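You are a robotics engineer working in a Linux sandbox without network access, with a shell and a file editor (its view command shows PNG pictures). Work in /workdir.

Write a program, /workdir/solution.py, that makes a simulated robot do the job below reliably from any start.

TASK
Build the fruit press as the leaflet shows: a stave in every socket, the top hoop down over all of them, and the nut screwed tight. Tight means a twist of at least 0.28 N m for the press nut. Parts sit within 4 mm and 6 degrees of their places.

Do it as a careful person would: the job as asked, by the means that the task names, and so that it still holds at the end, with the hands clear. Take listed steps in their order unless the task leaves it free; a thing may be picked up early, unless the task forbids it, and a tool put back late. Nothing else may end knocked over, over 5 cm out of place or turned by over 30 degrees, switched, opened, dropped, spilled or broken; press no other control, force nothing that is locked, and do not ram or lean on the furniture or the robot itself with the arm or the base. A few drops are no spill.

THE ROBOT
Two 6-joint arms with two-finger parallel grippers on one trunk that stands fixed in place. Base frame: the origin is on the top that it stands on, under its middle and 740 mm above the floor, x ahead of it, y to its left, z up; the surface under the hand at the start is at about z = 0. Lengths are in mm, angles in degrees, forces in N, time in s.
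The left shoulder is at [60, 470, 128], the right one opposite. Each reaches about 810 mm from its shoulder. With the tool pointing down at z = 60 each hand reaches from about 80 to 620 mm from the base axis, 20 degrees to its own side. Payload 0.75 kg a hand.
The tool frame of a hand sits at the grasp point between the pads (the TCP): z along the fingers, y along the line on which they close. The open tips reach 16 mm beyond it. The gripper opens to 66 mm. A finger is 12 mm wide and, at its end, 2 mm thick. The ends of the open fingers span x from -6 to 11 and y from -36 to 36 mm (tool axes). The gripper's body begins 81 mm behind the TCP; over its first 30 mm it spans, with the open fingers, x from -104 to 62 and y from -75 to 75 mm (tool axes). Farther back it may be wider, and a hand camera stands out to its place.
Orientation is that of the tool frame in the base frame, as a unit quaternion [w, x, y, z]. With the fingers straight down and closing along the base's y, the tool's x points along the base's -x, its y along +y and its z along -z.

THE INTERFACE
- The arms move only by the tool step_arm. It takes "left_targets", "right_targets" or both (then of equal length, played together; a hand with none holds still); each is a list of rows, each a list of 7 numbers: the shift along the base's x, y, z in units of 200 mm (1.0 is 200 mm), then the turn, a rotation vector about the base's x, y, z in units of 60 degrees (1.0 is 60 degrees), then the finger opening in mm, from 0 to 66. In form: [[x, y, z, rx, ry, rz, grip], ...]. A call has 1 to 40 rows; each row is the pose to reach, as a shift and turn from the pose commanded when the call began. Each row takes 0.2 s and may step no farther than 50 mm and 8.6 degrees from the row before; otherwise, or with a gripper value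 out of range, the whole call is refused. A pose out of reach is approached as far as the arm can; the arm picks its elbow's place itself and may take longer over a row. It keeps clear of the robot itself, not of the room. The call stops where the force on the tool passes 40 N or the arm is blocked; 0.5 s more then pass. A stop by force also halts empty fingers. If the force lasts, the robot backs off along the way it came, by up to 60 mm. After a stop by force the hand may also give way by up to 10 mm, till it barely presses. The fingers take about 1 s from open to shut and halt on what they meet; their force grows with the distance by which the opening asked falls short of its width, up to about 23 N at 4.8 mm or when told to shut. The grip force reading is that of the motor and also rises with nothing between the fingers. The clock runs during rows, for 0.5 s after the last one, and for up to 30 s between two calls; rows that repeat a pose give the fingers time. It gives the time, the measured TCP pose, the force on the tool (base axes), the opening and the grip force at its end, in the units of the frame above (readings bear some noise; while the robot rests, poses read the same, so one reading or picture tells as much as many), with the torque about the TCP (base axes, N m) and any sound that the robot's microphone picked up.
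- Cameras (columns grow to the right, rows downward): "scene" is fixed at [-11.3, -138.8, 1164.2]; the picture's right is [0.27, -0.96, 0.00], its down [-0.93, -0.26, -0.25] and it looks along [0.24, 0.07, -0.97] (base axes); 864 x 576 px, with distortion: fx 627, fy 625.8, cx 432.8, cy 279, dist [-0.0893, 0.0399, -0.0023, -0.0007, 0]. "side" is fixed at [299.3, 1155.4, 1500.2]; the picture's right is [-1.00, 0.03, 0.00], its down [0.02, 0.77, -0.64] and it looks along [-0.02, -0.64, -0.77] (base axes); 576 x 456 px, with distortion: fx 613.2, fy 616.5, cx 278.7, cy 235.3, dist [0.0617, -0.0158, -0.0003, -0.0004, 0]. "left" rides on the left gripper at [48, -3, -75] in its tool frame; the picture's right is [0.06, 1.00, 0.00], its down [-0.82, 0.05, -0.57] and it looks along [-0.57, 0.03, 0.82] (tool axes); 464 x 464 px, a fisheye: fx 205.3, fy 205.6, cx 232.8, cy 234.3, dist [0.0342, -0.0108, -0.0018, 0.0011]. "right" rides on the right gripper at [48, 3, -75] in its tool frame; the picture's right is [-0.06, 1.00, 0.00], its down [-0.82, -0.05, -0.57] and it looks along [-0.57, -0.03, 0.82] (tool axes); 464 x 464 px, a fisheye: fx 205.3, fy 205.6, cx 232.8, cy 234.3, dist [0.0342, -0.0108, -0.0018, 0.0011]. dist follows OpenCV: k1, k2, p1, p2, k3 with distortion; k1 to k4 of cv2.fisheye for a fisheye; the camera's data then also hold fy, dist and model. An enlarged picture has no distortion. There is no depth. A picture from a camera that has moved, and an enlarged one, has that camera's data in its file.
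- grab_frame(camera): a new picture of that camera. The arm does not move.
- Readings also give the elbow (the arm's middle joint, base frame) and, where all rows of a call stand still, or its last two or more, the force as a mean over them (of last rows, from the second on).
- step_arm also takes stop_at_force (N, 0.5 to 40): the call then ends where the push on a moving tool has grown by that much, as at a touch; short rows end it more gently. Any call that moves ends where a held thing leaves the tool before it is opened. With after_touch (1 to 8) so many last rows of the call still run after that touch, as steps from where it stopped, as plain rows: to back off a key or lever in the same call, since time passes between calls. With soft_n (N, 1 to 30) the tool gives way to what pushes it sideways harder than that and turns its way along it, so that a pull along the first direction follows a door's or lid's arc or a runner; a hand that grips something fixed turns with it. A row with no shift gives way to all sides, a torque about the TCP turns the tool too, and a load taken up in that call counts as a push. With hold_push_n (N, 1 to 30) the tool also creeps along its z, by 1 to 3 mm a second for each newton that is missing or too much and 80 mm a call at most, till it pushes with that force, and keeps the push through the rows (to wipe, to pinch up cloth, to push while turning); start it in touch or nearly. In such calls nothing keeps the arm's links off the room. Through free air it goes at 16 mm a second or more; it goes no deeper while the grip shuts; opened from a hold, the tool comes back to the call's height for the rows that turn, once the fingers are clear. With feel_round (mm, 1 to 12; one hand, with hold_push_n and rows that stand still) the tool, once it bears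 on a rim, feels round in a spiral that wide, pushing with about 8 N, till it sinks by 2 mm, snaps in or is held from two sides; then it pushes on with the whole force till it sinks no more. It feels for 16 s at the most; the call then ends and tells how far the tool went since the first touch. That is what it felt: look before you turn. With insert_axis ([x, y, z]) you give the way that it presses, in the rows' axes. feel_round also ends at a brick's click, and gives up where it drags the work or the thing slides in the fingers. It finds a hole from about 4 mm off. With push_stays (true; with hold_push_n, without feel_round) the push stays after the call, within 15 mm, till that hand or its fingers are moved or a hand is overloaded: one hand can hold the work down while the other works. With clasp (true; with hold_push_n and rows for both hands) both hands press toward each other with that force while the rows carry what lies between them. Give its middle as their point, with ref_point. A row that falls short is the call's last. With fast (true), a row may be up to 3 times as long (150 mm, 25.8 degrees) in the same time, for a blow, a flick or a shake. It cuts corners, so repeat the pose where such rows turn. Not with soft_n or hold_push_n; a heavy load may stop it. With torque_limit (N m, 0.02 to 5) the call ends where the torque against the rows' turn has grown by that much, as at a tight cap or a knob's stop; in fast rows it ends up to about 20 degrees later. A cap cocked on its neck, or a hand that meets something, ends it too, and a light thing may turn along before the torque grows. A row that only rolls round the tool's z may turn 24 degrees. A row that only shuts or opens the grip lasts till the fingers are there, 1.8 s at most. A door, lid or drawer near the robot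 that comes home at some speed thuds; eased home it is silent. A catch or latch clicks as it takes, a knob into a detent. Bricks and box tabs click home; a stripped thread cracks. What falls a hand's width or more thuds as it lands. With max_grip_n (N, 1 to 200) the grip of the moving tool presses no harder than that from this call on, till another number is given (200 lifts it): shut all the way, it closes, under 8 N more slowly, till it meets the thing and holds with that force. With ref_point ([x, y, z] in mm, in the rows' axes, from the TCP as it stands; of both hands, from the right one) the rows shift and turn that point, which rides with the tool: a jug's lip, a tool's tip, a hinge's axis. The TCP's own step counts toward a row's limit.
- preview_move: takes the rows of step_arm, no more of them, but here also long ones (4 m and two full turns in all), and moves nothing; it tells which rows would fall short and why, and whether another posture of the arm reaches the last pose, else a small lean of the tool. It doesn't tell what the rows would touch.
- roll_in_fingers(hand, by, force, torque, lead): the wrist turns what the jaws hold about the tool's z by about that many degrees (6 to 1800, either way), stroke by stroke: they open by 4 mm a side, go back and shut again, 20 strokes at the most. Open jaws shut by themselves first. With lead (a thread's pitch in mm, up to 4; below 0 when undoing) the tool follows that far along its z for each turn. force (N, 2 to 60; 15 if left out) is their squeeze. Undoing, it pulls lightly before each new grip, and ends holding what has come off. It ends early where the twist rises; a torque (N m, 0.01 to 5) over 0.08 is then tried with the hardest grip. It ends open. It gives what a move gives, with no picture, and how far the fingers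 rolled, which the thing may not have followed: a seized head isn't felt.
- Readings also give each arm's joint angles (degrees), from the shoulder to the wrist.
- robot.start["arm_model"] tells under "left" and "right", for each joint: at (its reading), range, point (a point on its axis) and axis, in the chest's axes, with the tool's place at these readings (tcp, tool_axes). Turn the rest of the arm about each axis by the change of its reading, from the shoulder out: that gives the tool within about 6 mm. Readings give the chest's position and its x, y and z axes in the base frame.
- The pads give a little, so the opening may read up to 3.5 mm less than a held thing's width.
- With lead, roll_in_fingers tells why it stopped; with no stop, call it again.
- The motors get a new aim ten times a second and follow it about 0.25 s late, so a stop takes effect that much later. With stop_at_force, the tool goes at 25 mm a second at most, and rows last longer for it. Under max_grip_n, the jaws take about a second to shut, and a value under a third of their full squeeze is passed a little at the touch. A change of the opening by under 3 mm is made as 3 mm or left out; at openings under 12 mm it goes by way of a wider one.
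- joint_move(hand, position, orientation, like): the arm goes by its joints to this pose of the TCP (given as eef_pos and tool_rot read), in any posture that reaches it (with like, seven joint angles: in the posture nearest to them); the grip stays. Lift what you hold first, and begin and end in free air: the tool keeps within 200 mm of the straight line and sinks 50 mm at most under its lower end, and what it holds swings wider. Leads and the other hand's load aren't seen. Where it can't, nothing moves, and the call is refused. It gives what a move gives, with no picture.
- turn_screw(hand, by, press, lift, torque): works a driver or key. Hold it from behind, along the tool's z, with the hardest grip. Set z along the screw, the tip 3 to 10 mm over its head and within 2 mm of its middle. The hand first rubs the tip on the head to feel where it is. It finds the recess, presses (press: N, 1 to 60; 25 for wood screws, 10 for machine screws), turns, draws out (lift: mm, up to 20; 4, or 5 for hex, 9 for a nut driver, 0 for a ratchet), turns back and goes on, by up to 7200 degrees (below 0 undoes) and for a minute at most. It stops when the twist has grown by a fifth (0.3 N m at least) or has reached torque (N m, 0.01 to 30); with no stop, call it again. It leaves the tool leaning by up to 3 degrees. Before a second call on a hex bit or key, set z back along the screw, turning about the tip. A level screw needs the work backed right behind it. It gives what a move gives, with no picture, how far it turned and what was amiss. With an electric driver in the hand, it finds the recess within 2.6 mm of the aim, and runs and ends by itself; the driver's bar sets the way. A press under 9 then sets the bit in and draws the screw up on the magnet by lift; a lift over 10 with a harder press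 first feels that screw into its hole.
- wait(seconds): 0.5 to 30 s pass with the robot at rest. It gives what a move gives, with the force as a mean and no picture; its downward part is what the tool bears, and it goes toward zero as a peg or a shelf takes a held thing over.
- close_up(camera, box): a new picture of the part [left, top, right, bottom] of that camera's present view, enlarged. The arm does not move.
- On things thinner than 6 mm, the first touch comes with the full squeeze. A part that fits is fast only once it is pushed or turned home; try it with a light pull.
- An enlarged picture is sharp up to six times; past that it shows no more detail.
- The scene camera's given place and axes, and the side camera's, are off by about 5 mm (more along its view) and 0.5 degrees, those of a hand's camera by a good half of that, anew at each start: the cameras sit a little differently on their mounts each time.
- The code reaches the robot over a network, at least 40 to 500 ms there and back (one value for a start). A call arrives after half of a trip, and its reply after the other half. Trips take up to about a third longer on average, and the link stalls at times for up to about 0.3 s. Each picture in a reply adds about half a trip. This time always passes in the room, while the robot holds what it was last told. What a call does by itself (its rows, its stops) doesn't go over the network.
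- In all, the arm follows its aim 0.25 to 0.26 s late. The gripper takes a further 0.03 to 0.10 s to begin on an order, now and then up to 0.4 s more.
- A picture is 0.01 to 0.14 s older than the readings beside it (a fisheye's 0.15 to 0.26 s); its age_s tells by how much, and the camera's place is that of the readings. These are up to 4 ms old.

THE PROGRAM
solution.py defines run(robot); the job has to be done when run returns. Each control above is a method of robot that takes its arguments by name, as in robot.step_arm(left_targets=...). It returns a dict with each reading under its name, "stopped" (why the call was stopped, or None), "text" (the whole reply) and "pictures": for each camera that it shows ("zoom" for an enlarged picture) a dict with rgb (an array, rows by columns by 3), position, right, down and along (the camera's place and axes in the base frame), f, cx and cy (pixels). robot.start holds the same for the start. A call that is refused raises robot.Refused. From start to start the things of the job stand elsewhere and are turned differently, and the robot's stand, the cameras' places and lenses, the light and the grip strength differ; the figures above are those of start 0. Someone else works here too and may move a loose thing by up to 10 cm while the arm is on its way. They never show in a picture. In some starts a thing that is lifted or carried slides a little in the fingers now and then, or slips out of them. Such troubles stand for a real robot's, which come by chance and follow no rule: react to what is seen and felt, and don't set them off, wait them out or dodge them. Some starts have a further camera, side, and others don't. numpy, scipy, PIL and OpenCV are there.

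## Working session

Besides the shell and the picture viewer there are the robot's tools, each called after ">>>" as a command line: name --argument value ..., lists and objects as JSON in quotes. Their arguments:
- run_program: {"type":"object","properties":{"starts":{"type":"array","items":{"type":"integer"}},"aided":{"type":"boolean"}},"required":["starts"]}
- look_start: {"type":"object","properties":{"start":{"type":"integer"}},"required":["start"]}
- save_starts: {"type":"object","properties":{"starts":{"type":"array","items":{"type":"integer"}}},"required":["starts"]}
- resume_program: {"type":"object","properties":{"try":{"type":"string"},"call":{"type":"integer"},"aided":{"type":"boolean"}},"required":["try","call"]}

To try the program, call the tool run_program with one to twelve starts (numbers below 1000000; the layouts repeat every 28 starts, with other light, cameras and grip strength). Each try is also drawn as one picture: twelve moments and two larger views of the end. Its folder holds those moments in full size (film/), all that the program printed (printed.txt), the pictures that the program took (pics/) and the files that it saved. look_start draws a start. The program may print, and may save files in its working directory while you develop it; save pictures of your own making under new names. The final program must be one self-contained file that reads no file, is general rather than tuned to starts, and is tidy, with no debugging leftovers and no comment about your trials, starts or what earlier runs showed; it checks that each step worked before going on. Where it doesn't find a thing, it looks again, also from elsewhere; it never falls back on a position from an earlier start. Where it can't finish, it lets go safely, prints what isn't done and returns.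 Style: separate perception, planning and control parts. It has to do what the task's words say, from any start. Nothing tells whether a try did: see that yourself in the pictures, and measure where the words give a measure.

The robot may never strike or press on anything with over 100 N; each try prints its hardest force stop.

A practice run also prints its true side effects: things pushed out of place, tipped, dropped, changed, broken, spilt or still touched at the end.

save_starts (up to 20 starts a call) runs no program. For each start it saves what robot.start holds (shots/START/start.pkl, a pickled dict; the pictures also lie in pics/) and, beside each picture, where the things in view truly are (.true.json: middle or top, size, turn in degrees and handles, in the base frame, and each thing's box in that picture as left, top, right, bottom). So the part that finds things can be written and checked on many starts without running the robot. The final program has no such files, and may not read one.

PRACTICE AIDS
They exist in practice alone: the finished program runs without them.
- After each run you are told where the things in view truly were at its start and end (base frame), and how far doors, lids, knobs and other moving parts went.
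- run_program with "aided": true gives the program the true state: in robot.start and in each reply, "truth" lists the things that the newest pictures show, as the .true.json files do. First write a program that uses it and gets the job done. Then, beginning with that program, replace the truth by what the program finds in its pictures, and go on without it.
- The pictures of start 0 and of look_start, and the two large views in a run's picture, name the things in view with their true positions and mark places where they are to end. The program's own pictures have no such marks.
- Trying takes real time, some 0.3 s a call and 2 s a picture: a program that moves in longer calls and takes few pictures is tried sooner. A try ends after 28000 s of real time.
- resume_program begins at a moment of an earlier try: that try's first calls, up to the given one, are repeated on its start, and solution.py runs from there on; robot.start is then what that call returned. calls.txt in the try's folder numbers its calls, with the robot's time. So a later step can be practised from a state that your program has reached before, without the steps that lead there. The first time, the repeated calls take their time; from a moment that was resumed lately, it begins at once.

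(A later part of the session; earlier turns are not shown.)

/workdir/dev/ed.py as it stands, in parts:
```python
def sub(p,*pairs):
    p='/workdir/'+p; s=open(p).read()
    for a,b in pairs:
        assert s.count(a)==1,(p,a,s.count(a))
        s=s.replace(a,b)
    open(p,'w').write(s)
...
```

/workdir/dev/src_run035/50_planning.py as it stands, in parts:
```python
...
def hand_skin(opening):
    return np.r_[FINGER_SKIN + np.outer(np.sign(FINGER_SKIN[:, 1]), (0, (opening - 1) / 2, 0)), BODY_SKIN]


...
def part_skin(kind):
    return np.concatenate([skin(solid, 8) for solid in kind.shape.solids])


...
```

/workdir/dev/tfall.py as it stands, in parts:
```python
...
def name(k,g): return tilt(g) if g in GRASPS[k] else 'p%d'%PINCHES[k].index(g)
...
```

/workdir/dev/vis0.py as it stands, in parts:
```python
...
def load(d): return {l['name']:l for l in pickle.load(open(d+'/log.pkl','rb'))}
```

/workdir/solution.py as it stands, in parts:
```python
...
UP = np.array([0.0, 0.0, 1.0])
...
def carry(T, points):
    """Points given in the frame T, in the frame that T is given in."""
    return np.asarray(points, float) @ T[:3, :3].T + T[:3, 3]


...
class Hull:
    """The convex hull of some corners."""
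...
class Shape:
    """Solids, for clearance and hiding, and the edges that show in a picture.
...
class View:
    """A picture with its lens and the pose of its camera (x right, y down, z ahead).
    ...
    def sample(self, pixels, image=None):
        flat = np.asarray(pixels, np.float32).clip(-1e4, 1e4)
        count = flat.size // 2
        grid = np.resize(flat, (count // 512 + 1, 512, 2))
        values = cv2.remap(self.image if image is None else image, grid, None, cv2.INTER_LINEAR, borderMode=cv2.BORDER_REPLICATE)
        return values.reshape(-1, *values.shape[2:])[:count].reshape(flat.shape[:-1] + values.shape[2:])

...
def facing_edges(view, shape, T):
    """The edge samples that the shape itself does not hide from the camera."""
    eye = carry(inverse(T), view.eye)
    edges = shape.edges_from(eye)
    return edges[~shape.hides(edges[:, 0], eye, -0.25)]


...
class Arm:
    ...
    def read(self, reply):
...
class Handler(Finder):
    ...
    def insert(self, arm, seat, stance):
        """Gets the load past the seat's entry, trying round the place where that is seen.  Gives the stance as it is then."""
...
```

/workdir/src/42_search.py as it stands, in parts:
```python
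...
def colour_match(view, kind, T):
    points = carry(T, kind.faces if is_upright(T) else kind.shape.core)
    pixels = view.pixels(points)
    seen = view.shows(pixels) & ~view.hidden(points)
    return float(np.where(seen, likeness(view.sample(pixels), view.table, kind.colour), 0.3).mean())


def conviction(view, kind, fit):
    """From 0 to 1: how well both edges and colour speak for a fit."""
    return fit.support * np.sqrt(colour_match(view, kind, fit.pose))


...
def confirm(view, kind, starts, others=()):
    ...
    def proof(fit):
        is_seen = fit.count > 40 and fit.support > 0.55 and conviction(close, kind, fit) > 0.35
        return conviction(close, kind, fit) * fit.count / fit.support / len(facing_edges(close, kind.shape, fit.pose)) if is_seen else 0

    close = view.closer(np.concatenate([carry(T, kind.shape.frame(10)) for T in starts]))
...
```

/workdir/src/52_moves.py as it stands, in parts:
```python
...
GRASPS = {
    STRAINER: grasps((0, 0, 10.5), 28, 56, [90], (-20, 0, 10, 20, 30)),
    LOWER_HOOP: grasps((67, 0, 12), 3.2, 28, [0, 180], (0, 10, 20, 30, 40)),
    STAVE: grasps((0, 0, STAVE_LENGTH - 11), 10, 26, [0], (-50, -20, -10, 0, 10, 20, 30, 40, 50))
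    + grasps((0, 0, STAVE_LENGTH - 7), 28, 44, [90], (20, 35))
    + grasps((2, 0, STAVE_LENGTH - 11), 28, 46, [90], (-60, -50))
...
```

```bash
cd /workdir; cat src/50_planning.py; cat dev/build.py; python3 dev/build.py; cat > /tmp/u.py <<'E'
import ast,re,collections
s=open('/workdir/solution.py').read(); t=ast.parse(s)
names=collections.Counter(re.findall(r'[A-Za-z_]\w*',s))
for n in ast.walk(t):
    if isinstance(n,(ast.FunctionDef,ast.ClassDef)) and names[n.name]<2 and not n.name.startswith('__'): print('unused',n.name)
for n in t.body:
    if isinstance(n,ast.Assign):
        for x in ast.walk(n.targets[0]):
            if isinstance(x,ast.Name) and names[x.id]<2: print('unused',x.id)
print(len(s.split('\n')),max(map(len,s.split('\n'))),sum(len(l)>135 for l in s.split('\n')))
print([l for l in s.split('\n') if '#' in l and not l.startswith('# ==')])
E
python3 /tmp/u.py
```

```text
# =============================================================================
# Planning: free ways for an arm
# =============================================================================

DRAWN_IN = np.array([0.0, -35.0, 95.0, 0.0, 110.0, 0.0])


def skin(solid, spacing):
    """Points spread over a solid's surface."""
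    if isinstance(solid, Tube):
        levels = np.linspace(solid.bottom, solid.top, int((solid.top - solid.bottom) / spacing) + 2)
        return np.concatenate([circle(radius, z, int(6.3 * radius / spacing) + 6)
                               for radius in (solid.inner, solid.outer) if radius for z in levels])
    points = []
    for triangle in solid.corners[ConvexHull(solid.corners).simplices]:
        n = int(norm(triangle - np.roll(triangle, 1, 0)).max() / spacing) + 1
        points.append(np.array([(i, j, n - i - j) for i in range(n + 1) for j in range(n + 1 - i)]) / n @ triangle)
    points = np.concatenate(points)
    return points[np.unique(np.round(points / (0.6 * spacing)), axis=0, return_index=True)[1]]


HAND_BODY = Shape(box((-21, 21), (-77, 77), (-99, -74)), box((-34, 36), (-26, 26), (-135, -85)),
                  box((-22, 22), (-26, 26), (-215, -135)), box((25, 67), (-11, 11), (-92, -69)),
                  Hull([(x, y, z) for y in (-23, 23) for x, z in ((-53, -114), (-98, -92), (-109, -115), (-65, -137), (-34, -125))]))
PAD = np.array([3.4, 0.0, 11.0])
BODY_SKIN = np.concatenate([skin(solid, 11) for solid in HAND_BODY.solids])
FINGER_SKIN = np.concatenate([skin(solid, 4.5) for solid in finger_shape(1).solids])


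def hand_skin(opening):
    return np.r_[FINGER_SKIN + np.outer(np.sign(FINGER_SKIN[:, 1]), (0, (opening - 1) / 2, 0)), BODY_SKIN]


@functools.cache
def part_skin(kind):
    return np.concatenate([skin(solid, 8) for solid in kind.shape.solids])


@functools.cache
def footprint(kind):
    """The room on the table that a thing keeps from others."""
    points = (circle(101, 0, 24) if kind is PRESS else part_skin(kind))[:, :2]
    heights = -15, kind.shape.corners[:, 2].max() + 15
    return Shape(Hull([(*point, z) for point in points[ConvexHull(points).vertices] for z in heights]))


def limb(a, b, radius):
    """A rod from a to b, as a (shape, pose) pair."""
    z = unit(b - a)
    x = unit(np.cross(z, (0.31, 0.9, 0.3)))
    return Shape(Tube(0, radius, -0.6 * radius, norm(b - a) + 0.6 * radius)), pose(a, np.stack([x, np.cross(z, x), z], 1))


def arm_solids(arm, q, opening):
    elbow, tool = arm.linkage.frames(q)[0], arm.calibration.tool(q)
    return [limb(arm.linkage.shoulder, elbow, 55), limb(elbow, carry(tool, UP * -WRIST_TO_TCP), 50),
            (HAND_BODY, tool), (finger_shape(opening), tool)]


def way_off(T):
    """The direction in which the fingers of a tool at T slide off what lies between them: up, unless they close aslant."""
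    return unit(UP - T[:3, 1] * T[2, 1]) if T[2, 2] < -0.3 else -T[:3, 2]


def fixtures(shoulder):
    """The robot's body, given one of its shoulders: the camera mast and the feet of the arms."""
    mast = [(Shape(Tube(0, 49, 0, 58), Tube(0, 38, 58, 95)), np.eye(4)), limb(UP * 80, np.array([-180, 0, 680]), 25)]
    foot = Shape(Tube(0, 106, 0, 9), Tube(0, 66, 0, 80), Tube(0, 52, 80, 150), box((-190, 0), (-55, 55), (0, 60)))
    return mast + [(foot, upright(shoulder[0], side * shoulder[1])) for side in (1, -1)]


def keep_outs(shoulder):
    """Where the robot lets no hand be commanded: its body, and a wide block round each foot."""
    block = Shape(Hull([(x, side * y, z) for x, y in ((107, 52), (85, 84), (44, 99), (-190, 122)) for side in (1, -1) for z in (0, 87)]))
    return fixtures(shoulder) + [(block, upright(shoulder[0], side * shoulder[1])) for side in (1, -1)]


def least_gap(points, obstacles, least):
    """How far the points stay from the (shape, pose) pairs, if that is under least."""
    for shape, T in obstacles:
        middle, size = shape.bounds
        near = points[norm(points - carry(T, middle)) < size + max(least, 0)]
        if len(near):
            least = min(least, shape.gap(carry(inverse(T), near)).min())
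    return least


def clearance(points, obstacles, radius=0.0):
    """How far balls round the points stay from the obstacles, up to 40 mm.  They may come right down to the table."""
    return least_gap(points, obstacles, min(40.0 + radius, points[:, 2].min() + 8)) - radius


def arm_clearance(arm, q, points, obstacles):
    """The clearance of the forearm and of points that ride with the tool.

    The robot shuns its own body by the commanded pose, so that has to be clear too.
    """
    T, commanded = arm.calibration.tool(q), arm.linkage.tool(q - arm.band(q)[0])
    forearm = np.linspace(arm.linkage.frames(q)[0], carry(T, UP * -WRIST_TO_TCP), 20)
    gap = min(clearance(carry(T, points), obstacles), clearance(forearm, obstacles, 35))
    return least_gap(carry(commanded, points), arm.keep_outs, gap)


def leaning(arm, T, pivot, least=0, elbow=0):
    """The posture for the tool pose, with the hand leant back about the pivot as far as the reach and the elbow's least bend ask."""
    axis = unit(np.cross(T[:3, 3] - arm.linkage.shoulder, UP))
    for lean in range(least, 70, 2):
        q = arm.calibration.joints(nudged(T, np.r_[axis * lean, 0, 0, 0], pivot))
        if arm.linkage.room(q) > (4 if lean else 1) and q[2] > elbow:
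            return q, lean
    raise Setback("a pose is out of reach")


def column(arm, q, height, point, slant):
    """Postures from q on that lift a point of the tool, slowly at first, as far as the arm can.

    With a slant the tool also comes in toward the shoulder, after the first 20 mm.
    The elbow stays bent, as with a straight one the joints' friction reads as a large force.
    """
    T = arm.calibration.tool(q)
    inward = (arm.linkage.shoulder - T[:3, 3]) * (1, 1, 0)
    postures, risen, lean = [q], 0.0, 0
    while risen < height:
        risen = min(height, risen + np.clip(0.5 * risen, 5, 25))
        shift = UP * risen + inward * np.clip(slant * (risen - 20) / norm(inward), 0, 0.4)
        try:
            q, lean = leaning(arm, shifted(T, shift), carry(T, point) + shift, lean, min(46, postures[0][2] - 5))
        except Setback:
            break
        postures.append(q)
    return postures


def unveiling(arm, others):
    """Postures that lift the load till other things no longer hide its end from the hand's camera."""
    postures = column(arm, arm.q, 100, arm.in_hand[:3, 3], 0)
    for count, q in enumerate(postures):
        T = arm.calibration.tool(q)
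        view = arm.outlook(T)
        view.screens = []
        if view.hidden(carry(T @ arm.in_hand, arm.load.kind.shape.corners), others).mean() < 0.2:
            return postures[1:count + 1]
    return postures[1:]


def swing(arm, start, goal):
    """Postures between two others, with all joints speeding up and slowing down together."""
    count = int(1.3 * len(arm.linkage.rows_between(start, goal))) + 2
    speeds = np.minimum(np.minimum(np.arange(count), np.arange(count)[::-1]) + 0.7, 2.5)
    return list(start + np.outer(np.cumsum(speeds) / speeds.sum(), goal - start))


def route(arm, goal, points, point, obstacles):
    """The lowest free way to a posture: up, across and down.  To get round the mast the arm draws in on its way.

    The points, in the tool's frame, cover the hand and what it holds.
    """
    def room(postures):
        return min(arm_clearance(arm, q, points, obstacles) for q in postures)

    ends = arm.q, goal
    lowest = [carry(arm.calibration.tool(q), points)[:, 2].min() for q in ends]
    snug = min(3.0, room(ends) - 1.5)
    ways = []
    for (draws_in, slant), level in itertools.product(((False, 0), (True, 0), (True, 1.2)), (65, 105, 140, 175, 215, 250, 290)):
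        up, down = [column(arm, q, level - low, point, slant) for q, low in zip(ends, lowest)]
        via = [DRAWN_IN + (up[-1] + down[-1]) * (0.5, 0, 0, 0, 0, 0.5)] if draws_in else []
        across = [q for a, b in itertools.pairwise([up[-1], *via, down[-1]]) for q in swing(arm, a, b)]
        ways.append((min(room(across) - 20, room(up + down) - snug), room(across), up[1:] + across + down[-2::-1]))
        if ways[-1][0] > 0:
            return ways[-1][2]
    _, gap, way = max(ways, key=lambda way: min(way[1], 25) + way[0])
    if gap < 3:
        raise Setback("there is no free way")
    return way


def way_clear(arm, points, obstacles):
    """The short shift of the tool that gains most room, for an arm that is hemmed in."""
    def room(shift):
        q = arm.calibration.joints(shifted(arm.tool, shift))
        return arm_clearance(arm, q, points, obstacles) if arm.linkage.room(q) > 0 else -np.inf

    shifts, snug = np.r_[[UP * 30], circle(22, 22), circle(30, 3)], min(room(0 * UP), 5) - 1
    return max((shift for shift in shifts if min(room(shift / 3), room(shift / 1.5)) > snug), key=room, default=0 * UP)


def overlook(arm, point, tilt=0, roll=0, side=0):
    """The posture in which the fingers point at a place from 200 mm higher up."""
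    R = (about_z(heading(point - arm.linkage.shoulder)) @ turn((side, 0, 0)) @ about_y(-tilt) @ about_z(roll)
         @ FINGERS_DOWN)
    return leaning(arm, pose(point + R[:, 2] * 200 / R[2, 2], R), point)[0]


def spanner(arm, nut, height, roll=0.0):
    """The posture with the fingers' ends astride the nut's axis, at a height over its underside."""
    point = nut[:3, 3] + UP * height
    R = about_z(heading(point - arm.linkage.shoulder)) @ FINGERS_DOWN
    return np.r_[leaning(arm, pose(point - R @ (0, 0, 6), R), point)[0][:5], roll]
import glob,sys
files=sorted(glob.glob('/workdir/src/*.py'))
txt='\n\n'.join(open(f).read() for f in files)
open('/workdir/dev/lib.py','w').write(txt)
for f in sys.argv[1:]: txt+='\n\n'+open(f).read()
open('/workdir/solution.py','w').write(txt)
compile(txt,'solution.py','exec')
unused run
2683 147 4
['# A fit to a picture that shows too little ends in a ValueError.', '# Geometry', '# The things, with their measures', '# Kinematics', '# Perception: pictures and the fit of a shape to their edges', '# Perception: finding things', '# Perception: finding a thing that has fallen', '# Planning: free ways for an arm', '# Planning: what stands where, and which arm takes it how', '# Control: one arm', '# Control: getting about and looking', '# Control: taking and leaving parts', '# Control: the job']
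```

```bash
cd /workdir; awk 'length>132{print FILENAME": "FNR": "$0}' src/*.py; python3 -c "
import random; r=random.Random(); s=[r.randrange(1000,1000000) for _ in range(12)]; print(s,[x%28 for x in s])"
```

```text
src/42_search.py: 204:         return conviction(close, kind, fit) * fit.count / fit.support / len(facing_edges(close, kind.shape, fit.pose)) if is_seen else 0
src/44_rummage.py: 18:     return View(dict(rgb=view.sample(pixels, smooth) * seen[..., None], position=view.eye, right=(1, 0, 0), down=(0, -1, 0), along=-UP,
src/50_planning.py: 24:                   Hull([(x, y, z) for y in (-23, 23) for x, z in ((-53, -114), (-98, -92), (-109, -115), (-65, -137), (-34, -125))]))
src/50_planning.py: 74:     block = Shape(Hull([(x, side * y, z) for x, y in ((107, 52), (85, 84), (44, 99), (-190, 122)) for side in (1, -1) for z in (0, 87)]))
src/50_planning.py: 105:     """The posture for the tool pose, with the hand leant back about the pivot as far as the reach and the elbow's least bend ask."""
src/52_moves.py: 300:     points, obstacles = np.r_[carry(arm.load_pose, part_skin(arm.load.kind)), carry(arm.tool, hand_skin(arm.width))], world.obstacles()
src/52_moves.py: 359:     ends = [min(takes, key=lambda way: takes[way].cost), min(itertools.product(world.arms, GRASPS[thing.kind]), key=lambda way: leaves(*way).cost)]
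src/52_moves.py: 446:     """The lines along which a part can slide to where it can be taken: the cost, the yaw from its long side, the line and the length."""
src/65_rig.py: 182:         """Looks for things that stand on the table, by the scene camera and then the hands'.  Failing proof, the best lead counts."""
[860796, 628631, 610102, 747989, 900590, 181668, 858195, 30967, 962907, 855657, 793270, 132654] [20, 3, 10, 25, 26, 4, 23, 27, 15, 5, 2, 18]
```

```bash
cd /workdir; cat > /tmp/e.py <<'E'
import sys; sys.path.insert(0,'/workdir/dev')
from ed import *
sub('src/42_search.py',('''        is_seen = fit.count > 40 and fit.support > 0.55 and conviction(close, kind, fit) > 0.35
        return conviction(close, kind, fit) * fit.count / fit.support / len(facing_edges(close, kind.shape, fit.pose)) if is_seen else 0
''','''        if fit.count <= 40 or fit.support <= 0.55 or conviction(close, kind, fit) <= 0.35:
            return 0
        return fit.count / len(facing_edges(close, kind.shape, fit.pose)) * np.sqrt(colour_match(close, kind, fit.pose))
'''))
sub('src/44_rummage.py',('''    return View(dict(rgb=view.sample(pixels, smooth) * seen[..., None], position=view.eye, right=(1, 0, 0), down=(0, -1, 0), along=-UP,
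''','''    return View(dict(rgb=view.sample(pixels, smooth) * seen[..., None],
                     position=view.eye, right=(1, 0, 0), down=(0, -1, 0), along=-UP,
'''))
sub('src/50_planning.py',('''for y in (-23, 23) for x, z in ((-53''','''for y in (-23, 23)
                        for x, z in ((-53'''),
('''    block = Shape(Hull([(x, side * y, z) for x, y in ((107, 52), (85, 84), (44, 99), (-190, 122)) for side in (1, -1) for z in (0, 87)]))
''','''    outline = (107, 52), (85, 84), (44, 99), (-190, 122)
    block = Shape(Hull([(x, side * y, z) for x, y in outline for side in (1, -1) for z in (0, 87)]))
'''),
('The posture for the tool pose, with the hand leant back about the pivot as far as the reach and the elbow\'s least bend ask.','The posture for a tool pose, leant back about the pivot as far as the reach and the elbow\'s least bend ask.'))
sub('src/52_moves.py',('''    points, obstacles = np.r_[carry(arm.load_pose, part_skin(arm.load.kind)), carry(arm.tool, hand_skin(arm.width))], world.obstacles()
''','''    points = np.r_[carry(arm.load_pose, part_skin(arm.load.kind)), carry(arm.tool, hand_skin(arm.width))]
    obstacles = world.obstacles()
'''),
('''.cost), min(itertools.product(world.arms, GRASPS[thing.kind])''','''.cost),
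            min(itertools.product(world.arms, GRASPS[thing.kind])'''),
('The lines along which a part can slide to where it can be taken: the cost, the yaw from its long side, the line and the length.','Ways in which a part can slide to where it can be taken: the cost, the yaw from its long side, the line and the length.'))
sub('src/65_rig.py',("Looks for things that stand on the table, by the scene camera and then the hands'.  Failing proof, the best lead counts.","Looks for things on the table, by the scene camera and then the hands'.  Failing proof, the best lead counts."))
E
python3 /tmp/e.py; python3 dev/build.py; python3 /tmp/u.py | head -2; python3 -c "import solution"; grep -n "open(\|pickle\|truth" solution.py; cp -r src dev/src_run039; md5sum solution.py
```

```text
unused run
2689 132 0
feffa02bc401c03df800337ae903c4fc  solution.py
```

>>> run_program --starts '[860796,628631,610102,747989,900590,181668,858195,30967,962907,855657,793270,132654]'

```text
start 860796: the program ran to its end; ended at 1274 s after 601 calls; force stops 0; side effects: none; picture: runs/039_start860796/film.png
truly, at the start (base frame, mm): strainer disc middle [110.0, 64.0, 8.0], turned 175.0 degrees; lower hoop middle [491.0, 314.0, 10.0], turned 158.0 degrees; top hoop middle [285.0, -455.0, 10.0], turned -54.0 degrees; oak stave middle [205.0, 148.0, 61.0], turned 4.0 degrees; oak stave middle [250.0, 152.0, 61.0], turned 4.0 degrees; oak stave middle [295.0, 155.0, 61.0], turned 4.0 degrees; oak stave middle [340.0, 158.0, 61.0], turned 4.0 degrees; oak stave middle [384.0, 161.0, 61.0], turned 4.0 degrees; oak stave middle [152.0, 226.0, 61.0], turned 0.0 degrees; oak stave middle [197.0, 227.0, 61.0], turned 0.0 degrees; oak stave middle [242.0, 227.0, 61.0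], turned 0.0 degrees; oak stave middle [287.0, 227.0, 61.0], turned 0.0 degrees; oak stave middle [332.0, 227.0, 61.0], turned 0.0 degrees; press plate middle [366.0, -260.0, 13.0], turned 92.0 degrees; press block middle [125.0, -58.0, 20.0], turned 143.0 degrees; press block middle [226.0, -235.0, 20.0], turned 94.0 degrees
truly, at the end (base frame, mm): strainer disc middle [310.0, -19.0, 48.0], turned 146.0 degrees; lower hoop middle [310.0, -20.0, 72.0], turned 69.0 degrees; top hoop middle [311.0, -20.0, 144.0], turned 21.0 degrees; oak stave middle [328.0, -75.0, 95.0], turned -73.0 degrees; oak stave middle [357.0, -54.0, 95.0], turned -36.0 degrees; oak stave middle [328.0, 35.0, 95.0], turned 72.0 degrees; oak stave middle [263.0, -54.0, 95.0], turned 36.0 degrees; oak stave middle [293.0, -75.0, 95.0], turned 72.0 degrees; oak stave middle [368.0, -20.0, 95.0], turned 0.0 degrees; oak stave middle [356.0, 14.0, 95.0], turned 36.0 degrees; oak stave middle [293.0, 35.0, 95.0], turned 108.0 degrees; oak stave middle [263.0, 14.0, 95.0], turned -36.0 degrees; oak stave middle [252.0, -20.0, 95.0], turned 0.0 degrees; press plate middle [311.0, -21.0, 68.0], turned 128.0 degrees; press block middle [311.0, -21.0, 138.0], turned 0.0 degrees; press block middle [311.0, -19.0, 99.0], turned 88.0 degrees
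The press is built and its nut is tight.

start 628631: the program ran to its end; ended at 1371 s after 565 calls; force stops 0; side effects: none; picture: runs/039_start628631/film.png
truly, at the start (base frame, mm): strainer disc middle [148.0, -193.0, 8.0], turned -100.0 degrees; lower hoop middle [450.0, 446.0, 10.0], turned -84.0 degrees; top hoop middle [301.0, -502.0, 10.0], turned 42.0 degrees; oak stave middle [78.0, 151.0, 61.0], turned -7.0 degrees; oak stave middle [123.0, 146.0, 61.0], turned -7.0 degrees; oak stave middle [167.0, 140.0, 61.0], turned -7.0 degrees; oak stave middle [212.0, 135.0, 61.0], turned -7.0 degrees; oak stave middle [257.0, 130.0, 61.0], turned -7.0 degrees; oak stave middle [199.0, 246.0, 61.0], turned 5.0 degrees; oak stave middle [244.0, 250.0, 61.0], turned 5.0 degrees; oak stave middle [289.0, 255.0, 61.0], turned 5.0 degrees; oak stave middle [333.0, 259.0, 61.0], turned 5.0 degrees; oak stave middle [378.0, 263.0, 61.0], turned 5.0 degrees; press plate middle [353.0, -231.0, 13.0], turned -2.0 degrees; press block middle [61.0, -321.0, 20.0], turned -87.0 degrees; press block middle [193.0, -292.0, 20.0], turned 166.0 degrees
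truly, at the end (base frame, mm): strainer disc middle [260.0, -20.0, 48.0], turned -117.0 degrees; lower hoop middle [260.0, -21.0, 72.0], turned -83.0 degrees; top hoop middle [259.0, -19.0, 144.0], turned 102.0 degrees; oak stave middle [318.0, -20.0, 95.0], turned 0.0 degrees; oak stave middle [306.0, -54.0, 95.0], turned -36.0 degrees; oak stave middle [278.0, -75.0, 95.0], turned -72.0 degrees; oak stave middle [307.0, 14.0, 95.0], turned 36.0 degrees; oak stave middle [242.0, -75.0, 95.0], turned -108.0 degrees; oak stave middle [278.0, 35.0, 95.0], turned 72.0 degrees; oak stave middle [242.0, 35.0, 95.0], turned 108.0 degrees; oak stave middle [213.0, -54.0, 95.0], turned 36.0 degrees; oak stave middle [213.0, 14.0, 95.0], turned -36.0 degrees; oak stave middle [202.0, -20.0, 95.0], turned 0.0 degrees; press plate middle [260.0, -21.0, 68.0], turned 13.0 degrees; press block middle [260.0, -19.0, 138.0], turned -180.0 degrees; press block middle [261.0, -19.0, 99.0], turned -91.0 degrees
The press is built and its nut is tight.

start 610102: the program ran to its end; ended at 1205 s after 603 calls; force stops 0; side effects: none; picture: runs/039_start610102/film.png
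truly, at the start (base frame, mm): strainer disc middle [103.0, -240.0, 8.0], turned -167.0 degrees; lower hoop middle [448.0, 347.0, 10.0], turned 142.0 degrees; top hoop middle [389.0, -473.0, 10.0], turned 95.0 degrees; oak stave middle [347.0, 96.0, 61.0], turned -19.0 degrees; oak stave middle [390.0, 81.0, 61.0], turned -19.0 degrees; oak stave middle [432.0, 66.0, 61.0], turned -19.0 degrees; oak stave middle [475.0, 51.0, 61.0], turned -19.0 degrees; oak stave middle [517.0, 36.0, 61.0], turned -19.0 degrees; oak stave middle [308.0, 190.0, 61.0], turned -1.0 degrees; oak stave middle [353.0, 189.0, 61.0], turned -1.0 degrees; oak stave middle [398.0, 188.0, 61.0], turned -1.0 degrees; oak stave middle [443.0, 187.0, 61.0], turned -1.0 degrees; oak stave middle [488.0, 185.0, 61.0], turned -1.0 degrees; press plate middle [385.0, -296.0, 13.0], turned -150.0 degrees; press block middle [259.0, -236.0, 20.0], turned -123.0 degrees; press block middle [188.0, -352.0, 20.0], turned 25.0 degrees
truly, at the end (base frame, mm): strainer disc middle [310.0, -70.0, 48.0], turned 172.0 degrees; lower hoop middle [310.0, -69.0, 72.0], turned 23.0 degrees; top hoop middle [310.0, -69.0, 144.0], turned 141.0 degrees; oak stave middle [328.0, -125.0, 95.0], turned -72.0 degrees; oak stave middle [368.0, -70.0, 95.0], turned 0.0 degrees; oak stave middle [357.0, -104.0, 95.0], turned -36.0 degrees; oak stave middle [292.0, -125.0, 95.0], turned -109.0 degrees; oak stave middle [263.0, -36.0, 95.0], turned -36.0 degrees; oak stave middle [357.0, -36.0, 95.0], turned 36.0 degrees; oak stave middle [328.0, -15.0, 95.0], turned 72.0 degrees; oak stave middle [292.0, -15.0, 95.0], turned 108.0 degrees; oak stave middle [252.0, -70.0, 95.0], turned 0.0 degrees; oak stave middle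 [263.0, -104.0, 95.0], turned 36.0 degrees; press plate middle [309.0, -69.0, 68.0], turned -119.0 degrees; press block middle [309.0, -70.0, 99.0], turned -88.0 degrees; press block middle [311.0, -69.0, 138.0], turned 0.0 degrees
Setback: the press block has moved
The press is built and its nut is tight.

start 747989: the program ran to its end; ended at 1299 s after 616 calls; force stops 0; side effects: none; picture: runs/039_start747989/film.png
truly, at the start (base frame, mm): strainer disc middle [220.0, -126.0, 8.0], turned 177.0 degrees; lower hoop middle [512.0, 343.0, 10.0], turned 164.0 degrees; top hoop middle [297.0, -299.0, 10.0], turned 179.0 degrees; oak stave middle [268.0, 173.0, 61.0], turned 13.0 degrees; oak stave middle [312.0, 183.0, 61.0], turned 13.0 degrees; oak stave middle [356.0, 193.0, 61.0], turned 13.0 degrees; oak stave middle [400.0, 203.0, 61.0], turned 13.0 degrees; oak stave middle [444.0, 213.0, 61.0], turned 13.0 degrees; oak stave middle [201.0, 287.0, 61.0], turned 3.0 degrees; oak stave middle [246.0, 290.0, 61.0], turned 3.0 degrees; oak stave middle [291.0, 292.0, 61.0], turned 3.0 degrees; oak stave middle [336.0, 295.0, 61.0], turned 3.0 degrees; oak stave middle [381.0, 298.0, 61.0], turned 3.0 degrees; press plate middle [350.0, -134.0, 13.0], turned -105.0 degrees; press block middle [84.0, -304.0, 20.0], turned -109.0 degrees; press block middle [347.0, -480.0, 20.0], turned -62.0 degrees
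truly, at the end (base frame, mm): strainer disc middle [310.0, 29.0, 48.0], turned 147.0 degrees; lower hoop middle [310.0, 30.0, 72.0], turned 163.0 degrees; top hoop middle [311.0, 30.0, 144.0], turned -121.0 degrees; oak stave middle [368.0, 30.0, 95.0], turned 0.0 degrees; oak stave middle [328.0, 85.0, 95.0], turned 72.0 degrees; oak stave middle [357.0, 64.0, 95.0], turned 36.0 degrees; oak stave middle [293.0, -25.0, 95.0], turned 72.0 degrees; oak stave middle [328.0, -25.0, 95.0], turned -72.0 degrees; oak stave middle [293.0, 85.0, 95.0], turned 108.0 degrees; oak stave middle [263.0, 64.0, 95.0], turned -36.0 degrees; oak stave middle [263.0, -4.0, 95.0], turned 36.0 degrees; oak stave middle [252.0, 30.0, 95.0], turned 0.0 degrees; oak stave middle [357.0, -4.0, 95.0], turned -36.0 degrees; press plate middle [309.0, 30.0, 68.0], turned -95.0 degrees; press block middle [312.0, 31.0, 138.0], turned 0.0 degrees; press block middle [309.0, 31.0, 99.0], turned 90.0 degrees
Setback: the top hoop has moved
The press is built and its nut is tight.

start 900590: the program ran to its end; ended at 1253 s after 599 calls; force stops 0; side effects: none; picture: runs/039_start900590/film.png
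truly, at the start (base frame, mm): strainer disc middle [106.0, -105.0, 8.0], turned -23.0 degrees; lower hoop middle [411.0, 328.0, 10.0], turned -92.0 degrees; top hoop middle [383.0, -438.0, 10.0], turned 128.0 degrees; oak stave middle [115.0, 109.0, 61.0], turned -19.0 degrees; oak stave middle [158.0, 94.0, 61.0], turned -19.0 degrees; oak stave middle [200.0, 79.0, 61.0], turned -19.0 degrees; oak stave middle [243.0, 64.0, 61.0], turned -19.0 degrees; oak stave middle [285.0, 50.0, 61.0], turned -19.0 degrees; oak stave middle [210.0, 180.0, 61.0], turned 0.0 degrees; oak stave middle [255.0, 180.0, 61.0], turned 0.0 degrees; oak stave middle [300.0, 180.0, 61.0], turned 0.0 degrees; oak stave middle [345.0, 180.0, 61.0], turned 0.0 degrees; oak stave middle [390.0, 180.0, 61.0], turned 0.0 degrees; press plate middle [311.0, -217.0, 13.0], turned 28.0 degrees; press block middle [231.0, -426.0, 20.0], turned -55.0 degrees; press block middle [99.0, -286.0, 20.0], turned 126.0 degrees
truly, at the end (base frame, mm): strainer disc middle [310.0, -70.0, 48.0], turned -28.0 degrees; lower hoop middle [310.0, -70.0, 72.0], turned 177.0 degrees; top hoop middle [310.0, -69.0, 144.0], turned 174.0 degrees; oak stave middle [292.0, -125.0, 95.0], turned -108.0 degrees; oak stave middle [357.0, -104.0, 95.0], turned -36.0 degrees; oak stave middle [328.0, -125.0, 95.0], turned -72.0 degrees; oak stave middle [357.0, -36.0, 95.0], turned 36.0 degrees; oak stave middle [368.0, -70.0, 95.0], turned 0.0 degrees; oak stave middle [328.0, -15.0, 95.0], turned 72.0 degrees; oak stave middle [263.0, -104.0, 95.0], turned 36.0 degrees; oak stave middle [293.0, -15.0, 95.0], turned 108.0 degrees; oak stave middle [252.0, -70.0, 95.0], turned 0.0 degrees; oak stave middle [263.0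, -36.0, 95.0], turned -36.0 degrees; press plate middle [310.0, -70.0, 68.0], turned 38.0 degrees; press block middle [310.0, -69.0, 138.0], turned -179.0 degrees; press block middle [309.0, -69.0, 99.0], turned 93.0 degrees
The press is built and its nut is tight.

start 181668: the program ran to its end; ended at 1392 s after 587 calls; force stops 0; side effects: none; picture: runs/039_start181668/film.png
truly, at the start (base frame, mm): strainer disc middle [476.0, -3.0, 8.0], turned -161.0 degrees; lower hoop middle [477.0, 366.0, 10.0], turned 3.0 degrees; top hoop middle [350.0, -353.0, 10.0], turned -85.0 degrees; oak stave middle [293.0, 151.0, 61.0], turned -8.0 degrees; oak stave middle [338.0, 145.0, 61.0], turned -8.0 degrees; oak stave middle [383.0, 139.0, 61.0], turned -8.0 degrees; oak stave middle [427.0, 133.0, 61.0], turned -8.0 degrees; oak stave middle [472.0, 127.0, 61.0], turned -8.0 degrees; oak stave middle [278.0, 240.0, 61.0], turned 1.0 degrees; oak stave middle [323.0, 241.0, 61.0], turned 1.0 degrees; oak stave middle [368.0, 242.0, 61.0], turned 1.0 degrees; oak stave middle [413.0, 242.0, 61.0], turned 1.0 degrees; oak stave middle [458.0, 243.0, 61.0], turned 1.0 degrees; press plate middle [336.0, -192.0, 13.0], turned 21.0 degrees; press block middle [81.0, -132.0, 20.0], turned -174.0 degrees; press block middle [154.0, -284.0, 20.0], turned 50.0 degrees
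truly, at the end (base frame, mm): strainer disc middle [310.0, -20.0, 48.0], turned -160.0 degrees; lower hoop middle [310.0, -20.0, 72.0], turned 3.0 degrees; top hoop middle [311.0, -19.0, 144.0], turned -25.0 degrees; oak stave middle [328.0, -75.0, 95.0], turned -72.0 degrees; oak stave middle [357.0, 14.0, 95.0], turned 36.0 degrees; oak stave middle [368.0, -20.0, 95.0], turned 0.0 degrees; oak stave middle [292.0, -75.0, 95.0], turned 72.0 degrees; oak stave middle [357.0, -55.0, 95.0], turned -36.0 degrees; oak stave middle [328.0, 35.0, 95.0], turned 72.0 degrees; oak stave middle [263.0, -54.0, 95.0], turned 36.0 degrees; oak stave middle [292.0, 35.0, 95.0], turned 107.0 degrees; oak stave middle [263.0, 14.0, 95.0], turned -36.0 degrees; oak stave middle [252.0, -20.0, 95.0], turned 0.0 degrees; press plate middle [311.0, -20.0, 68.0], turned 38.0 degrees; press block middle [310.0, -19.0, 138.0], turned 179.0 degrees; press block middle [310.0, -20.0, 99.0], turned 92.0 degrees
The press is built and its nut is tight.

start 858195: the program ran to its end; ended at 1895 s after 802 calls; force stops 5, the hardest at 54 N; side effects: none; picture: runs/039_start858195/film.png
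truly, at the start (base frame, mm): strainer disc middle [252.0, -217.0, 8.0], turned 11.0 degrees; lower hoop middle [438.0, 337.0, 10.0], turned 84.0 degrees; top hoop middle [368.0, -394.0, 10.0], turned -155.0 degrees; oak stave middle [120.0, 79.0, 61.0], turned 5.0 degrees; oak stave middle [165.0, 83.0, 61.0], turned 5.0 degrees; oak stave middle [210.0, 87.0, 61.0], turned 5.0 degrees; oak stave middle [255.0, 90.0, 61.0], turned 5.0 degrees; oak stave middle [300.0, 94.0, 61.0], turned 5.0 degrees; oak stave middle [229.0, 186.0, 61.0], turned 1.0 degrees; oak stave middle [274.0, 187.0, 61.0], turned 1.0 degrees; oak stave middle [319.0, 188.0, 61.0], turned 1.0 degrees; oak stave middle [364.0, 189.0, 61.0], turned 1.0 degrees; oak stave middle [409.0, 190.0, 61.0], turned 1.0 degrees; press plate middle [408.0, -220.0, 13.0], turned 93.0 degrees; press block middle [123.0, -140.0, 20.0], turned 70.0 degrees; press block middle [102.0, -298.0, 20.0], turned 38.0 degrees
truly, at the end (base frame, mm): strainer disc middle [310.0, -70.0, 48.0], turned 10.0 degrees; lower hoop middle [309.0, -69.0, 72.0], turned 97.0 degrees; top hoop middle [310.0, -70.0, 144.0], turned -96.0 degrees; oak stave middle [328.0, -15.0, 95.0], turned -108.0 degrees; oak stave middle [357.0, -35.0, 95.0], turned 36.0 degrees; oak stave middle [328.0, -125.0, 95.0], turned -72.0 degrees; oak stave middle [368.0, -70.0, 95.0], turned 0.0 degrees; oak stave middle [357.0, -103.0, 95.0], turned -36.0 degrees; oak stave middle [293.0, -125.0, 95.0], turned -108.0 degrees; oak stave middle [292.0, -15.0, 95.0], turned 109.0 degrees; oak stave middle [252.0, -70.0, 95.0], turned 0.0 degrees; oak stave middle [263.0, -36.0, 95.0], turned -36.0 degrees; oak stave middle [263.0, -105.0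, 95.0], turned 36.0 degrees; press plate middle [310.0, -69.0, 68.0], turned 127.0 degrees; press block middle [311.0, -69.0, 99.0], turned 91.0 degrees; press block middle [311.0, -69.0, 138.0], turned 1.0 degrees
Setback: the left arm was stopped: stopped in row 6 (left hand): the held thing left the tool; the commanded pose is now the measured one
Setback: the left arm was stopped: stopped in row 19 (left hand): the held thing left the tool; the commanded pose is now the measured one
Setback: the left arm was stopped: stopped in row 2 (left hand): the force on the tool passed its limit at 40 N (the readings are from after the stop); the commanded pose is now the measured one
Setback: the left arm was stopped: stopped in row 2 (left hand): the force on the tool passed its limit at 40 N (the readings are from after the stop); the commanded pose is now the measured one
Setback: the left arm was stopped: stopped in row 2 (left hand): the force on the tool passed its limit at 40 N (the readings are from after the stop); the commanded pose is now the measured one
Setback: the left arm was stopped: stopped in row 5 (left hand): the force on the tool passed its limit at 54 N (the readings are from after the stop); the commanded pose is now the measured one
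Setback: the left arm was stopped: stopped in row 6 (left hand): the force on the tool passed its limit at 50 N (the readings are from after the stop); the commanded pose is now the measured one
The press is built and its nut is tight.

start 30967: the program ran to its end; ended at 1164 s after 583 calls; force stops 0; side effects: none; picture: runs/039_start30967/film.png
truly, at the start (base frame, mm): strainer disc middle [125.0, -115.0, 8.0], turned -76.0 degrees; lower hoop middle [268.0, 500.0, 10.0], turned 150.0 degrees; top hoop middle [227.0, -391.0, 10.0], turned 132.0 degrees; oak stave middle [292.0, 179.0, 61.0], turned 8.0 degrees; oak stave middle [336.0, 185.0, 61.0], turned 8.0 degrees; oak stave middle [381.0, 191.0, 61.0], turned 8.0 degrees; oak stave middle [426.0, 197.0, 61.0], turned 8.0 degrees; oak stave middle [470.0, 203.0, 61.0], turned 8.0 degrees; oak stave middle [324.0, 309.0, 61.0], turned -7.0 degrees; oak stave middle [369.0, 303.0, 61.0], turned -7.0 degrees; oak stave middle [413.0, 298.0, 61.0], turned -7.0 degrees; oak stave middle [458.0, 293.0, 61.0], turned -7.0 degrees; oak stave middle [503.0, 287.0, 61.0], turned -7.0 degrees; press plate middle [425.0, -93.0, 13.0], turned -57.0 degrees; press block middle [390.0, -289.0, 20.0], turned -139.0 degrees; press block middle [286.0, -123.0, 20.0], turned -133.0 degrees
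truly, at the end (base frame, mm): strainer disc middle [309.0, 30.0, 48.0], turned -42.0 degrees; lower hoop middle [310.0, 29.0, 72.0], turned 164.0 degrees; top hoop middle [311.0, 29.0, 144.0], turned -140.0 degrees; oak stave middle [368.0, 30.0, 95.0], turned 0.0 degrees; oak stave middle [328.0, 85.0, 95.0], turned 72.0 degrees; oak stave middle [357.0, 64.0, 95.0], turned 36.0 degrees; oak stave middle [293.0, -25.0, 95.0], turned 72.0 degrees; oak stave middle [293.0, 85.0, 95.0], turned 108.0 degrees; oak stave middle [263.0, 64.0, 95.0], turned -36.0 degrees; oak stave middle [263.0, -4.0, 95.0], turned 36.0 degrees; oak stave middle [252.0, 30.0, 95.0], turned 0.0 degrees; oak stave middle [328.0, -25.0, 95.0], turned -72.0 degrees; oak stave middle [357.0, -4.0, 95.0], turned -36.0 degrees; press plate middle [311.0, 29.0, 68.0], turned -28.0 degrees; press block middle [312.0, 30.0, 138.0], turned 0.0 degrees; press block middle [311.0, 29.0, 99.0], turned -89.0 degrees
The press is built and its nut is tight.

start 962907: the program ran to its end; ended at 1208 s after 641 calls; force stops 0; side effects: none; picture: runs/039_start962907/film.png
truly, at the start (base frame, mm): strainer disc middle [161.0, -174.0, 8.0], turned -24.0 degrees; lower hoop middle [344.0, 368.0, 10.0], turned -114.0 degrees; top hoop middle [329.0, -518.0, 10.0], turned -4.0 degrees; oak stave middle [207.0, 70.0, 61.0], turned 8.0 degrees; oak stave middle [251.0, 77.0, 61.0], turned 8.0 degrees; oak stave middle [296.0, 83.0, 61.0], turned 8.0 degrees; oak stave middle [341.0, 90.0, 61.0], turned 8.0 degrees; oak stave middle [385.0, 96.0, 61.0], turned 8.0 degrees; oak stave middle [164.0, 165.0, 61.0], turned 4.0 degrees; oak stave middle [209.0, 168.0, 61.0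], turned 4.0 degrees; oak stave middle [254.0, 171.0, 61.0], turned 4.0 degrees; oak stave middle [299.0, 174.0, 61.0], turned 4.0 degrees; oak stave middle [344.0, 178.0, 61.0], turned 4.0 degrees; press plate middle [453.0, -306.0, 13.0], turned -130.0 degrees; press block middle [181.0, -315.0, 20.0], turned 17.0 degrees; press block middle [260.0, -383.0, 20.0], turned 175.0 degrees
truly, at the end (base frame, mm): strainer disc middle [310.0, -70.0, 48.0], turned -7.0 degrees; lower hoop middle [309.0, -69.0, 72.0], turned 126.0 degrees; top hoop middle [310.0, -70.0, 144.0], turned 55.0 degrees; oak stave middle [357.0, -36.0, 95.0], turned 36.0 degrees; oak stave middle [327.0, -125.0, 95.0], turned -72.0 degrees; oak stave middle [368.0, -70.0, 95.0], turned 0.0 degrees; oak stave middle [328.0, -15.0, 95.0], turned 72.0 degrees; oak stave middle [264.0, -104.0, 95.0], turned 36.0 degrees; oak stave middle [357.0, -104.0, 95.0], turned -37.0 degrees; oak stave middle [292.0, -125.0, 95.0], turned -108.0 degrees; oak stave middle [293.0, -15.0, 95.0], turned 108.0 degrees; oak stave middle [252.0, -70.0, 95.0], turned 0.0 degrees; oak stave middle [263.0, -36.0, 95.0], turned -36.0 degrees; press plate middle [311.0, -70.0, 68.0], turned -113.0 degrees; press block middle [309.0, -70.0, 138.0], turned -1.0 degrees; press block middle [310.0, -71.0, 99.0], turned -91.0 degrees
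The press is built and its nut is tight.

start 855657: the program ran to its end; ended at 1272 s after 601 calls; force stops 0; side effects: none; picture: runs/039_start855657/film.png
truly, at the start (base frame, mm): strainer disc middle [132.0, -172.0, 8.0], turned -85.0 degrees; lower hoop middle [526.0, 258.0, 10.0], turned -127.0 degrees; top hoop middle [303.0, -613.0, 10.0], turned 78.0 degrees; oak stave middle [112.0, 30.0, 61.0], turned -1.0 degrees; oak stave middle [157.0, 30.0, 61.0], turned -1.0 degrees; oak stave middle [202.0, 29.0, 61.0], turned -1.0 degrees; oak stave middle [247.0, 28.0, 61.0], turned -1.0 degrees; oak stave middle [292.0, 28.0, 61.0], turned -1.0 degrees; oak stave middle [149.0, 148.0, 61.0], turned -11.0 degrees; oak stave middle [193.0, 140.0, 61.0], turned -11.0 degrees; oak stave middle [237.0, 131.0, 61.0], turned -11.0 degrees; oak stave middle [282.0, 123.0, 61.0], turned -11.0 degrees; oak stave middle [326.0, 115.0, 61.0], turned -11.0 degrees; press plate middle [387.0, -325.0, 13.0], turned 99.0 degrees; press block middle [43.0, -302.0, 20.0], turned -56.0 degrees; press block middle [203.0, -289.0, 20.0], turned 151.0 degrees
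truly, at the end (base frame, mm): strainer disc middle [310.0, -120.0, 48.0], turned -96.0 degrees; lower hoop middle [311.0, -120.0, 72.0], turned -127.0 degrees; top hoop middle [309.0, -120.0, 144.0], turned 168.0 degrees; oak stave middle [328.0, -65.0, 95.0], turned -108.0 degrees; oak stave middle [357.0, -86.0, 95.0], turned 36.0 degrees; oak stave middle [368.0, -120.0, 95.0], turned 0.0 degrees; oak stave middle [328.0, -175.0, 95.0], turned -72.0 degrees; oak stave middle [357.0, -154.0, 95.0], turned -36.0 degrees; oak stave middle [263.0, -154.0, 95.0], turned 35.0 degrees; oak stave middle [292.0, -175.0, 95.0], turned -108.0 degrees; oak stave middle [252.0, -120.0, 95.0], turned -1.0 degrees; oak stave middle [292.0, -65.0, 95.0], turned -72.0 degrees; oak stave middle [263.0, -86.0, 95.0], turned -36.0 degrees; press plate middle [309.0, -120.0, 68.0], turned 128.0 degrees; press block middle [311.0, -121.0, 99.0], turned -88.0 degrees; press block middle [309.0, -121.0, 138.0], turned -179.0 degrees
The press is built and its nut is tight.

start 793270: the program ran to its end; ended at 1422 s after 664 calls; force stops 0; side effects: none; picture: runs/039_start793270/film.png
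truly, at the start (base frame, mm): strainer disc middle [165.0, -11.0, 8.0], turned 70.0 degrees; lower hoop middle [461.0, 418.0, 10.0], turned 70.0 degrees; top hoop middle [394.0, -496.0, 10.0], turned -73.0 degrees; oak stave middle [178.0, 137.0, 61.0], turned 7.0 degrees; oak stave middle [223.0, 143.0, 61.0], turned 7.0 degrees; oak stave middle [268.0, 149.0, 61.0], turned 7.0 degrees; oak stave middle [312.0, 154.0, 61.0], turned 7.0 degrees; oak stave middle [357.0, 160.0, 61.0], turned 7.0 degrees; oak stave middle [250.0, 228.0, 61.0], turned 9.0 degrees; oak stave middle [294.0, 235.0, 61.0], turned 9.0 degrees; oak stave middle [339.0, 242.0, 61.0], turned 9.0 degrees; oak stave middle [383.0, 249.0, 61.0], turned 9.0 degrees; oak stave middle [428.0, 256.0, 61.0], turned 9.0 degrees; press plate middle [365.0, -215.0, 13.0], turned 63.0 degrees; press block middle [237.0, -212.0, 20.0], turned 174.0 degrees; press block middle [134.0, -339.0, 20.0], turned -6.0 degrees
truly, at the end (base frame, mm): strainer disc middle [310.0, -20.0, 48.0], turned 86.0 degrees; lower hoop middle [310.0, -20.0, 72.0], turned 83.0 degrees; top hoop middle [309.0, -19.0, 144.0], turned 17.0 degrees; oak stave middle [328.0, -75.0, 95.0], turned -72.0 degrees; oak stave middle [357.0, -54.0, 95.0], turned -36.0 degrees; oak stave middle [368.0, -20.0, 95.0], turned 0.0 degrees; oak stave middle [357.0, 14.0, 95.0], turned 36.0 degrees; oak stave middle [292.0, -75.0, 95.0], turned 72.0 degrees; oak stave middle [328.0, 35.0, 95.0], turned 72.0 degrees; oak stave middle [263.0, -54.0, 95.0], turned 37.0 degrees; oak stave middle [293.0, 35.0, 95.0], turned 108.0 degrees; oak stave middle [263.0, 14.0, 95.0], turned -36.0 degrees; oak stave middle [252.0, -20.0, 95.0],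 turned 0.0 degrees; press plate middle [311.0, -19.0, 68.0], turned 82.0 degrees; press block middle [311.0, -19.0, 99.0], turned -91.0 degrees; press block middle [311.0, -18.0, 138.0], turned 180.0 degrees
The press is built and its nut is tight.

start 132654: the program ran to its end; ended at 1465 s after 578 calls; force stops 0; side effects: none; picture: runs/039_start132654/film.png
truly, at the start (base frame, mm): strainer disc middle [140.0, 27.0, 8.0], turned 7.0 degrees; lower hoop middle [518.0, 376.0, 10.0], turned -95.0 degrees; top hoop middle [381.0, -436.0, 10.0], turned 129.0 degrees; oak stave middle [269.0, 214.0, 61.0], turned -4.0 degrees; oak stave middle [314.0, 211.0, 61.0], turned -4.0 degrees; oak stave middle [359.0, 208.0, 61.0], turned -4.0 degrees; oak stave middle [404.0, 205.0, 61.0], turned -4.0 degrees; oak stave middle [449.0, 202.0, 61.0], turned -4.0 degrees; oak stave middle [210.0, 280.0, 61.0], turned 0.0 degrees; oak stave middle [255.0, 280.0, 61.0], turned 0.0 degrees; oak stave middle [300.0, 280.0, 61.0], turned 0.0 degrees; oak stave middle [345.0, 280.0, 61.0], turned 0.0 degrees; oak stave middle [390.0, 280.0, 61.0], turned 0.0 degrees; press plate middle [191.0, -359.0, 13.0], turned 154.0 degrees; press block middle [117.0, -198.0, 20.0], turned 26.0 degrees; press block middle [272.0, -168.0, 20.0], turned 14.0 degrees
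truly, at the end (base frame, mm): strainer disc middle [310.0, 30.0, 48.0], turned 8.0 degrees; lower hoop middle [309.0, 30.0, 72.0], turned -97.0 degrees; top hoop middle [311.0, 31.0, 144.0], turned 158.0 degrees; oak stave middle [328.0, -25.0, 95.0], turned -72.0 degrees; oak stave middle [357.0, 64.0, 95.0], turned 36.0 degrees; oak stave middle [293.0, -25.0, 95.0], turned 72.0 degrees; oak stave middle [263.0, -4.0, 95.0], turned 36.0 degrees; oak stave middle [357.0, -4.0, 95.0], turned -36.0 degrees; oak stave middle [368.0, 30.0, 95.0], turned 0.0 degrees; oak stave middle [328.0, 85.0, 95.0], turned 72.0 degrees; oak stave middle [292.0, 85.0, 95.0], turned 108.0 degrees; oak stave middle [263.0, 64.0, 95.0], turned -36.0 degrees; oak stave middle [253.0, 30.0, 95.0], turned 0.0 degrees; press plate middle [310.0, 29.0, 68.0], turned -71.0 degrees; press block middle [311.0, 29.0, 138.0], turned 0.0 degrees; press block middle [311.0, 30.0, 99.0], turned 91.0 degrees
The press is built and its nut is tight.
```

```bash
cd /workdir; ls runs/039_start858195 runs/039_start858195/film; ls runs/039_start858195/pics | wc -l; ls runs/039_start858195/pics | tail -8; head -5 runs/039_start858195/calls.txt | cut -c1-300; grep -n -i "stop\|left the tool" runs/039_start858195/calls.txt | cut -c1-250 | head -20
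```

```text
runs/039_start858195:
calls.txt
film
film.png
pics
printed.txt
solution.py

runs/039_start858195/film:
00_0s.png
01_78s.png
02_147s.png
03_320s.png
04_629s.png
05_879s.png
06_1030s.png
07_1154s.png
08_1325s.png
09_1478s.png
10_1646s.png
11_1895s.png
494
833_zoom.json
833_zoom.png
840_zoom.json
840_zoom.png
846_zoom.json
846_zoom.png
860_zoom.json
860_zoom.png
1 4.4 s step_arm
2 5.3 s joint_move
3 10.2 s step_arm
4 11.2 s joint_move
5 11.3 s grab_frame
```

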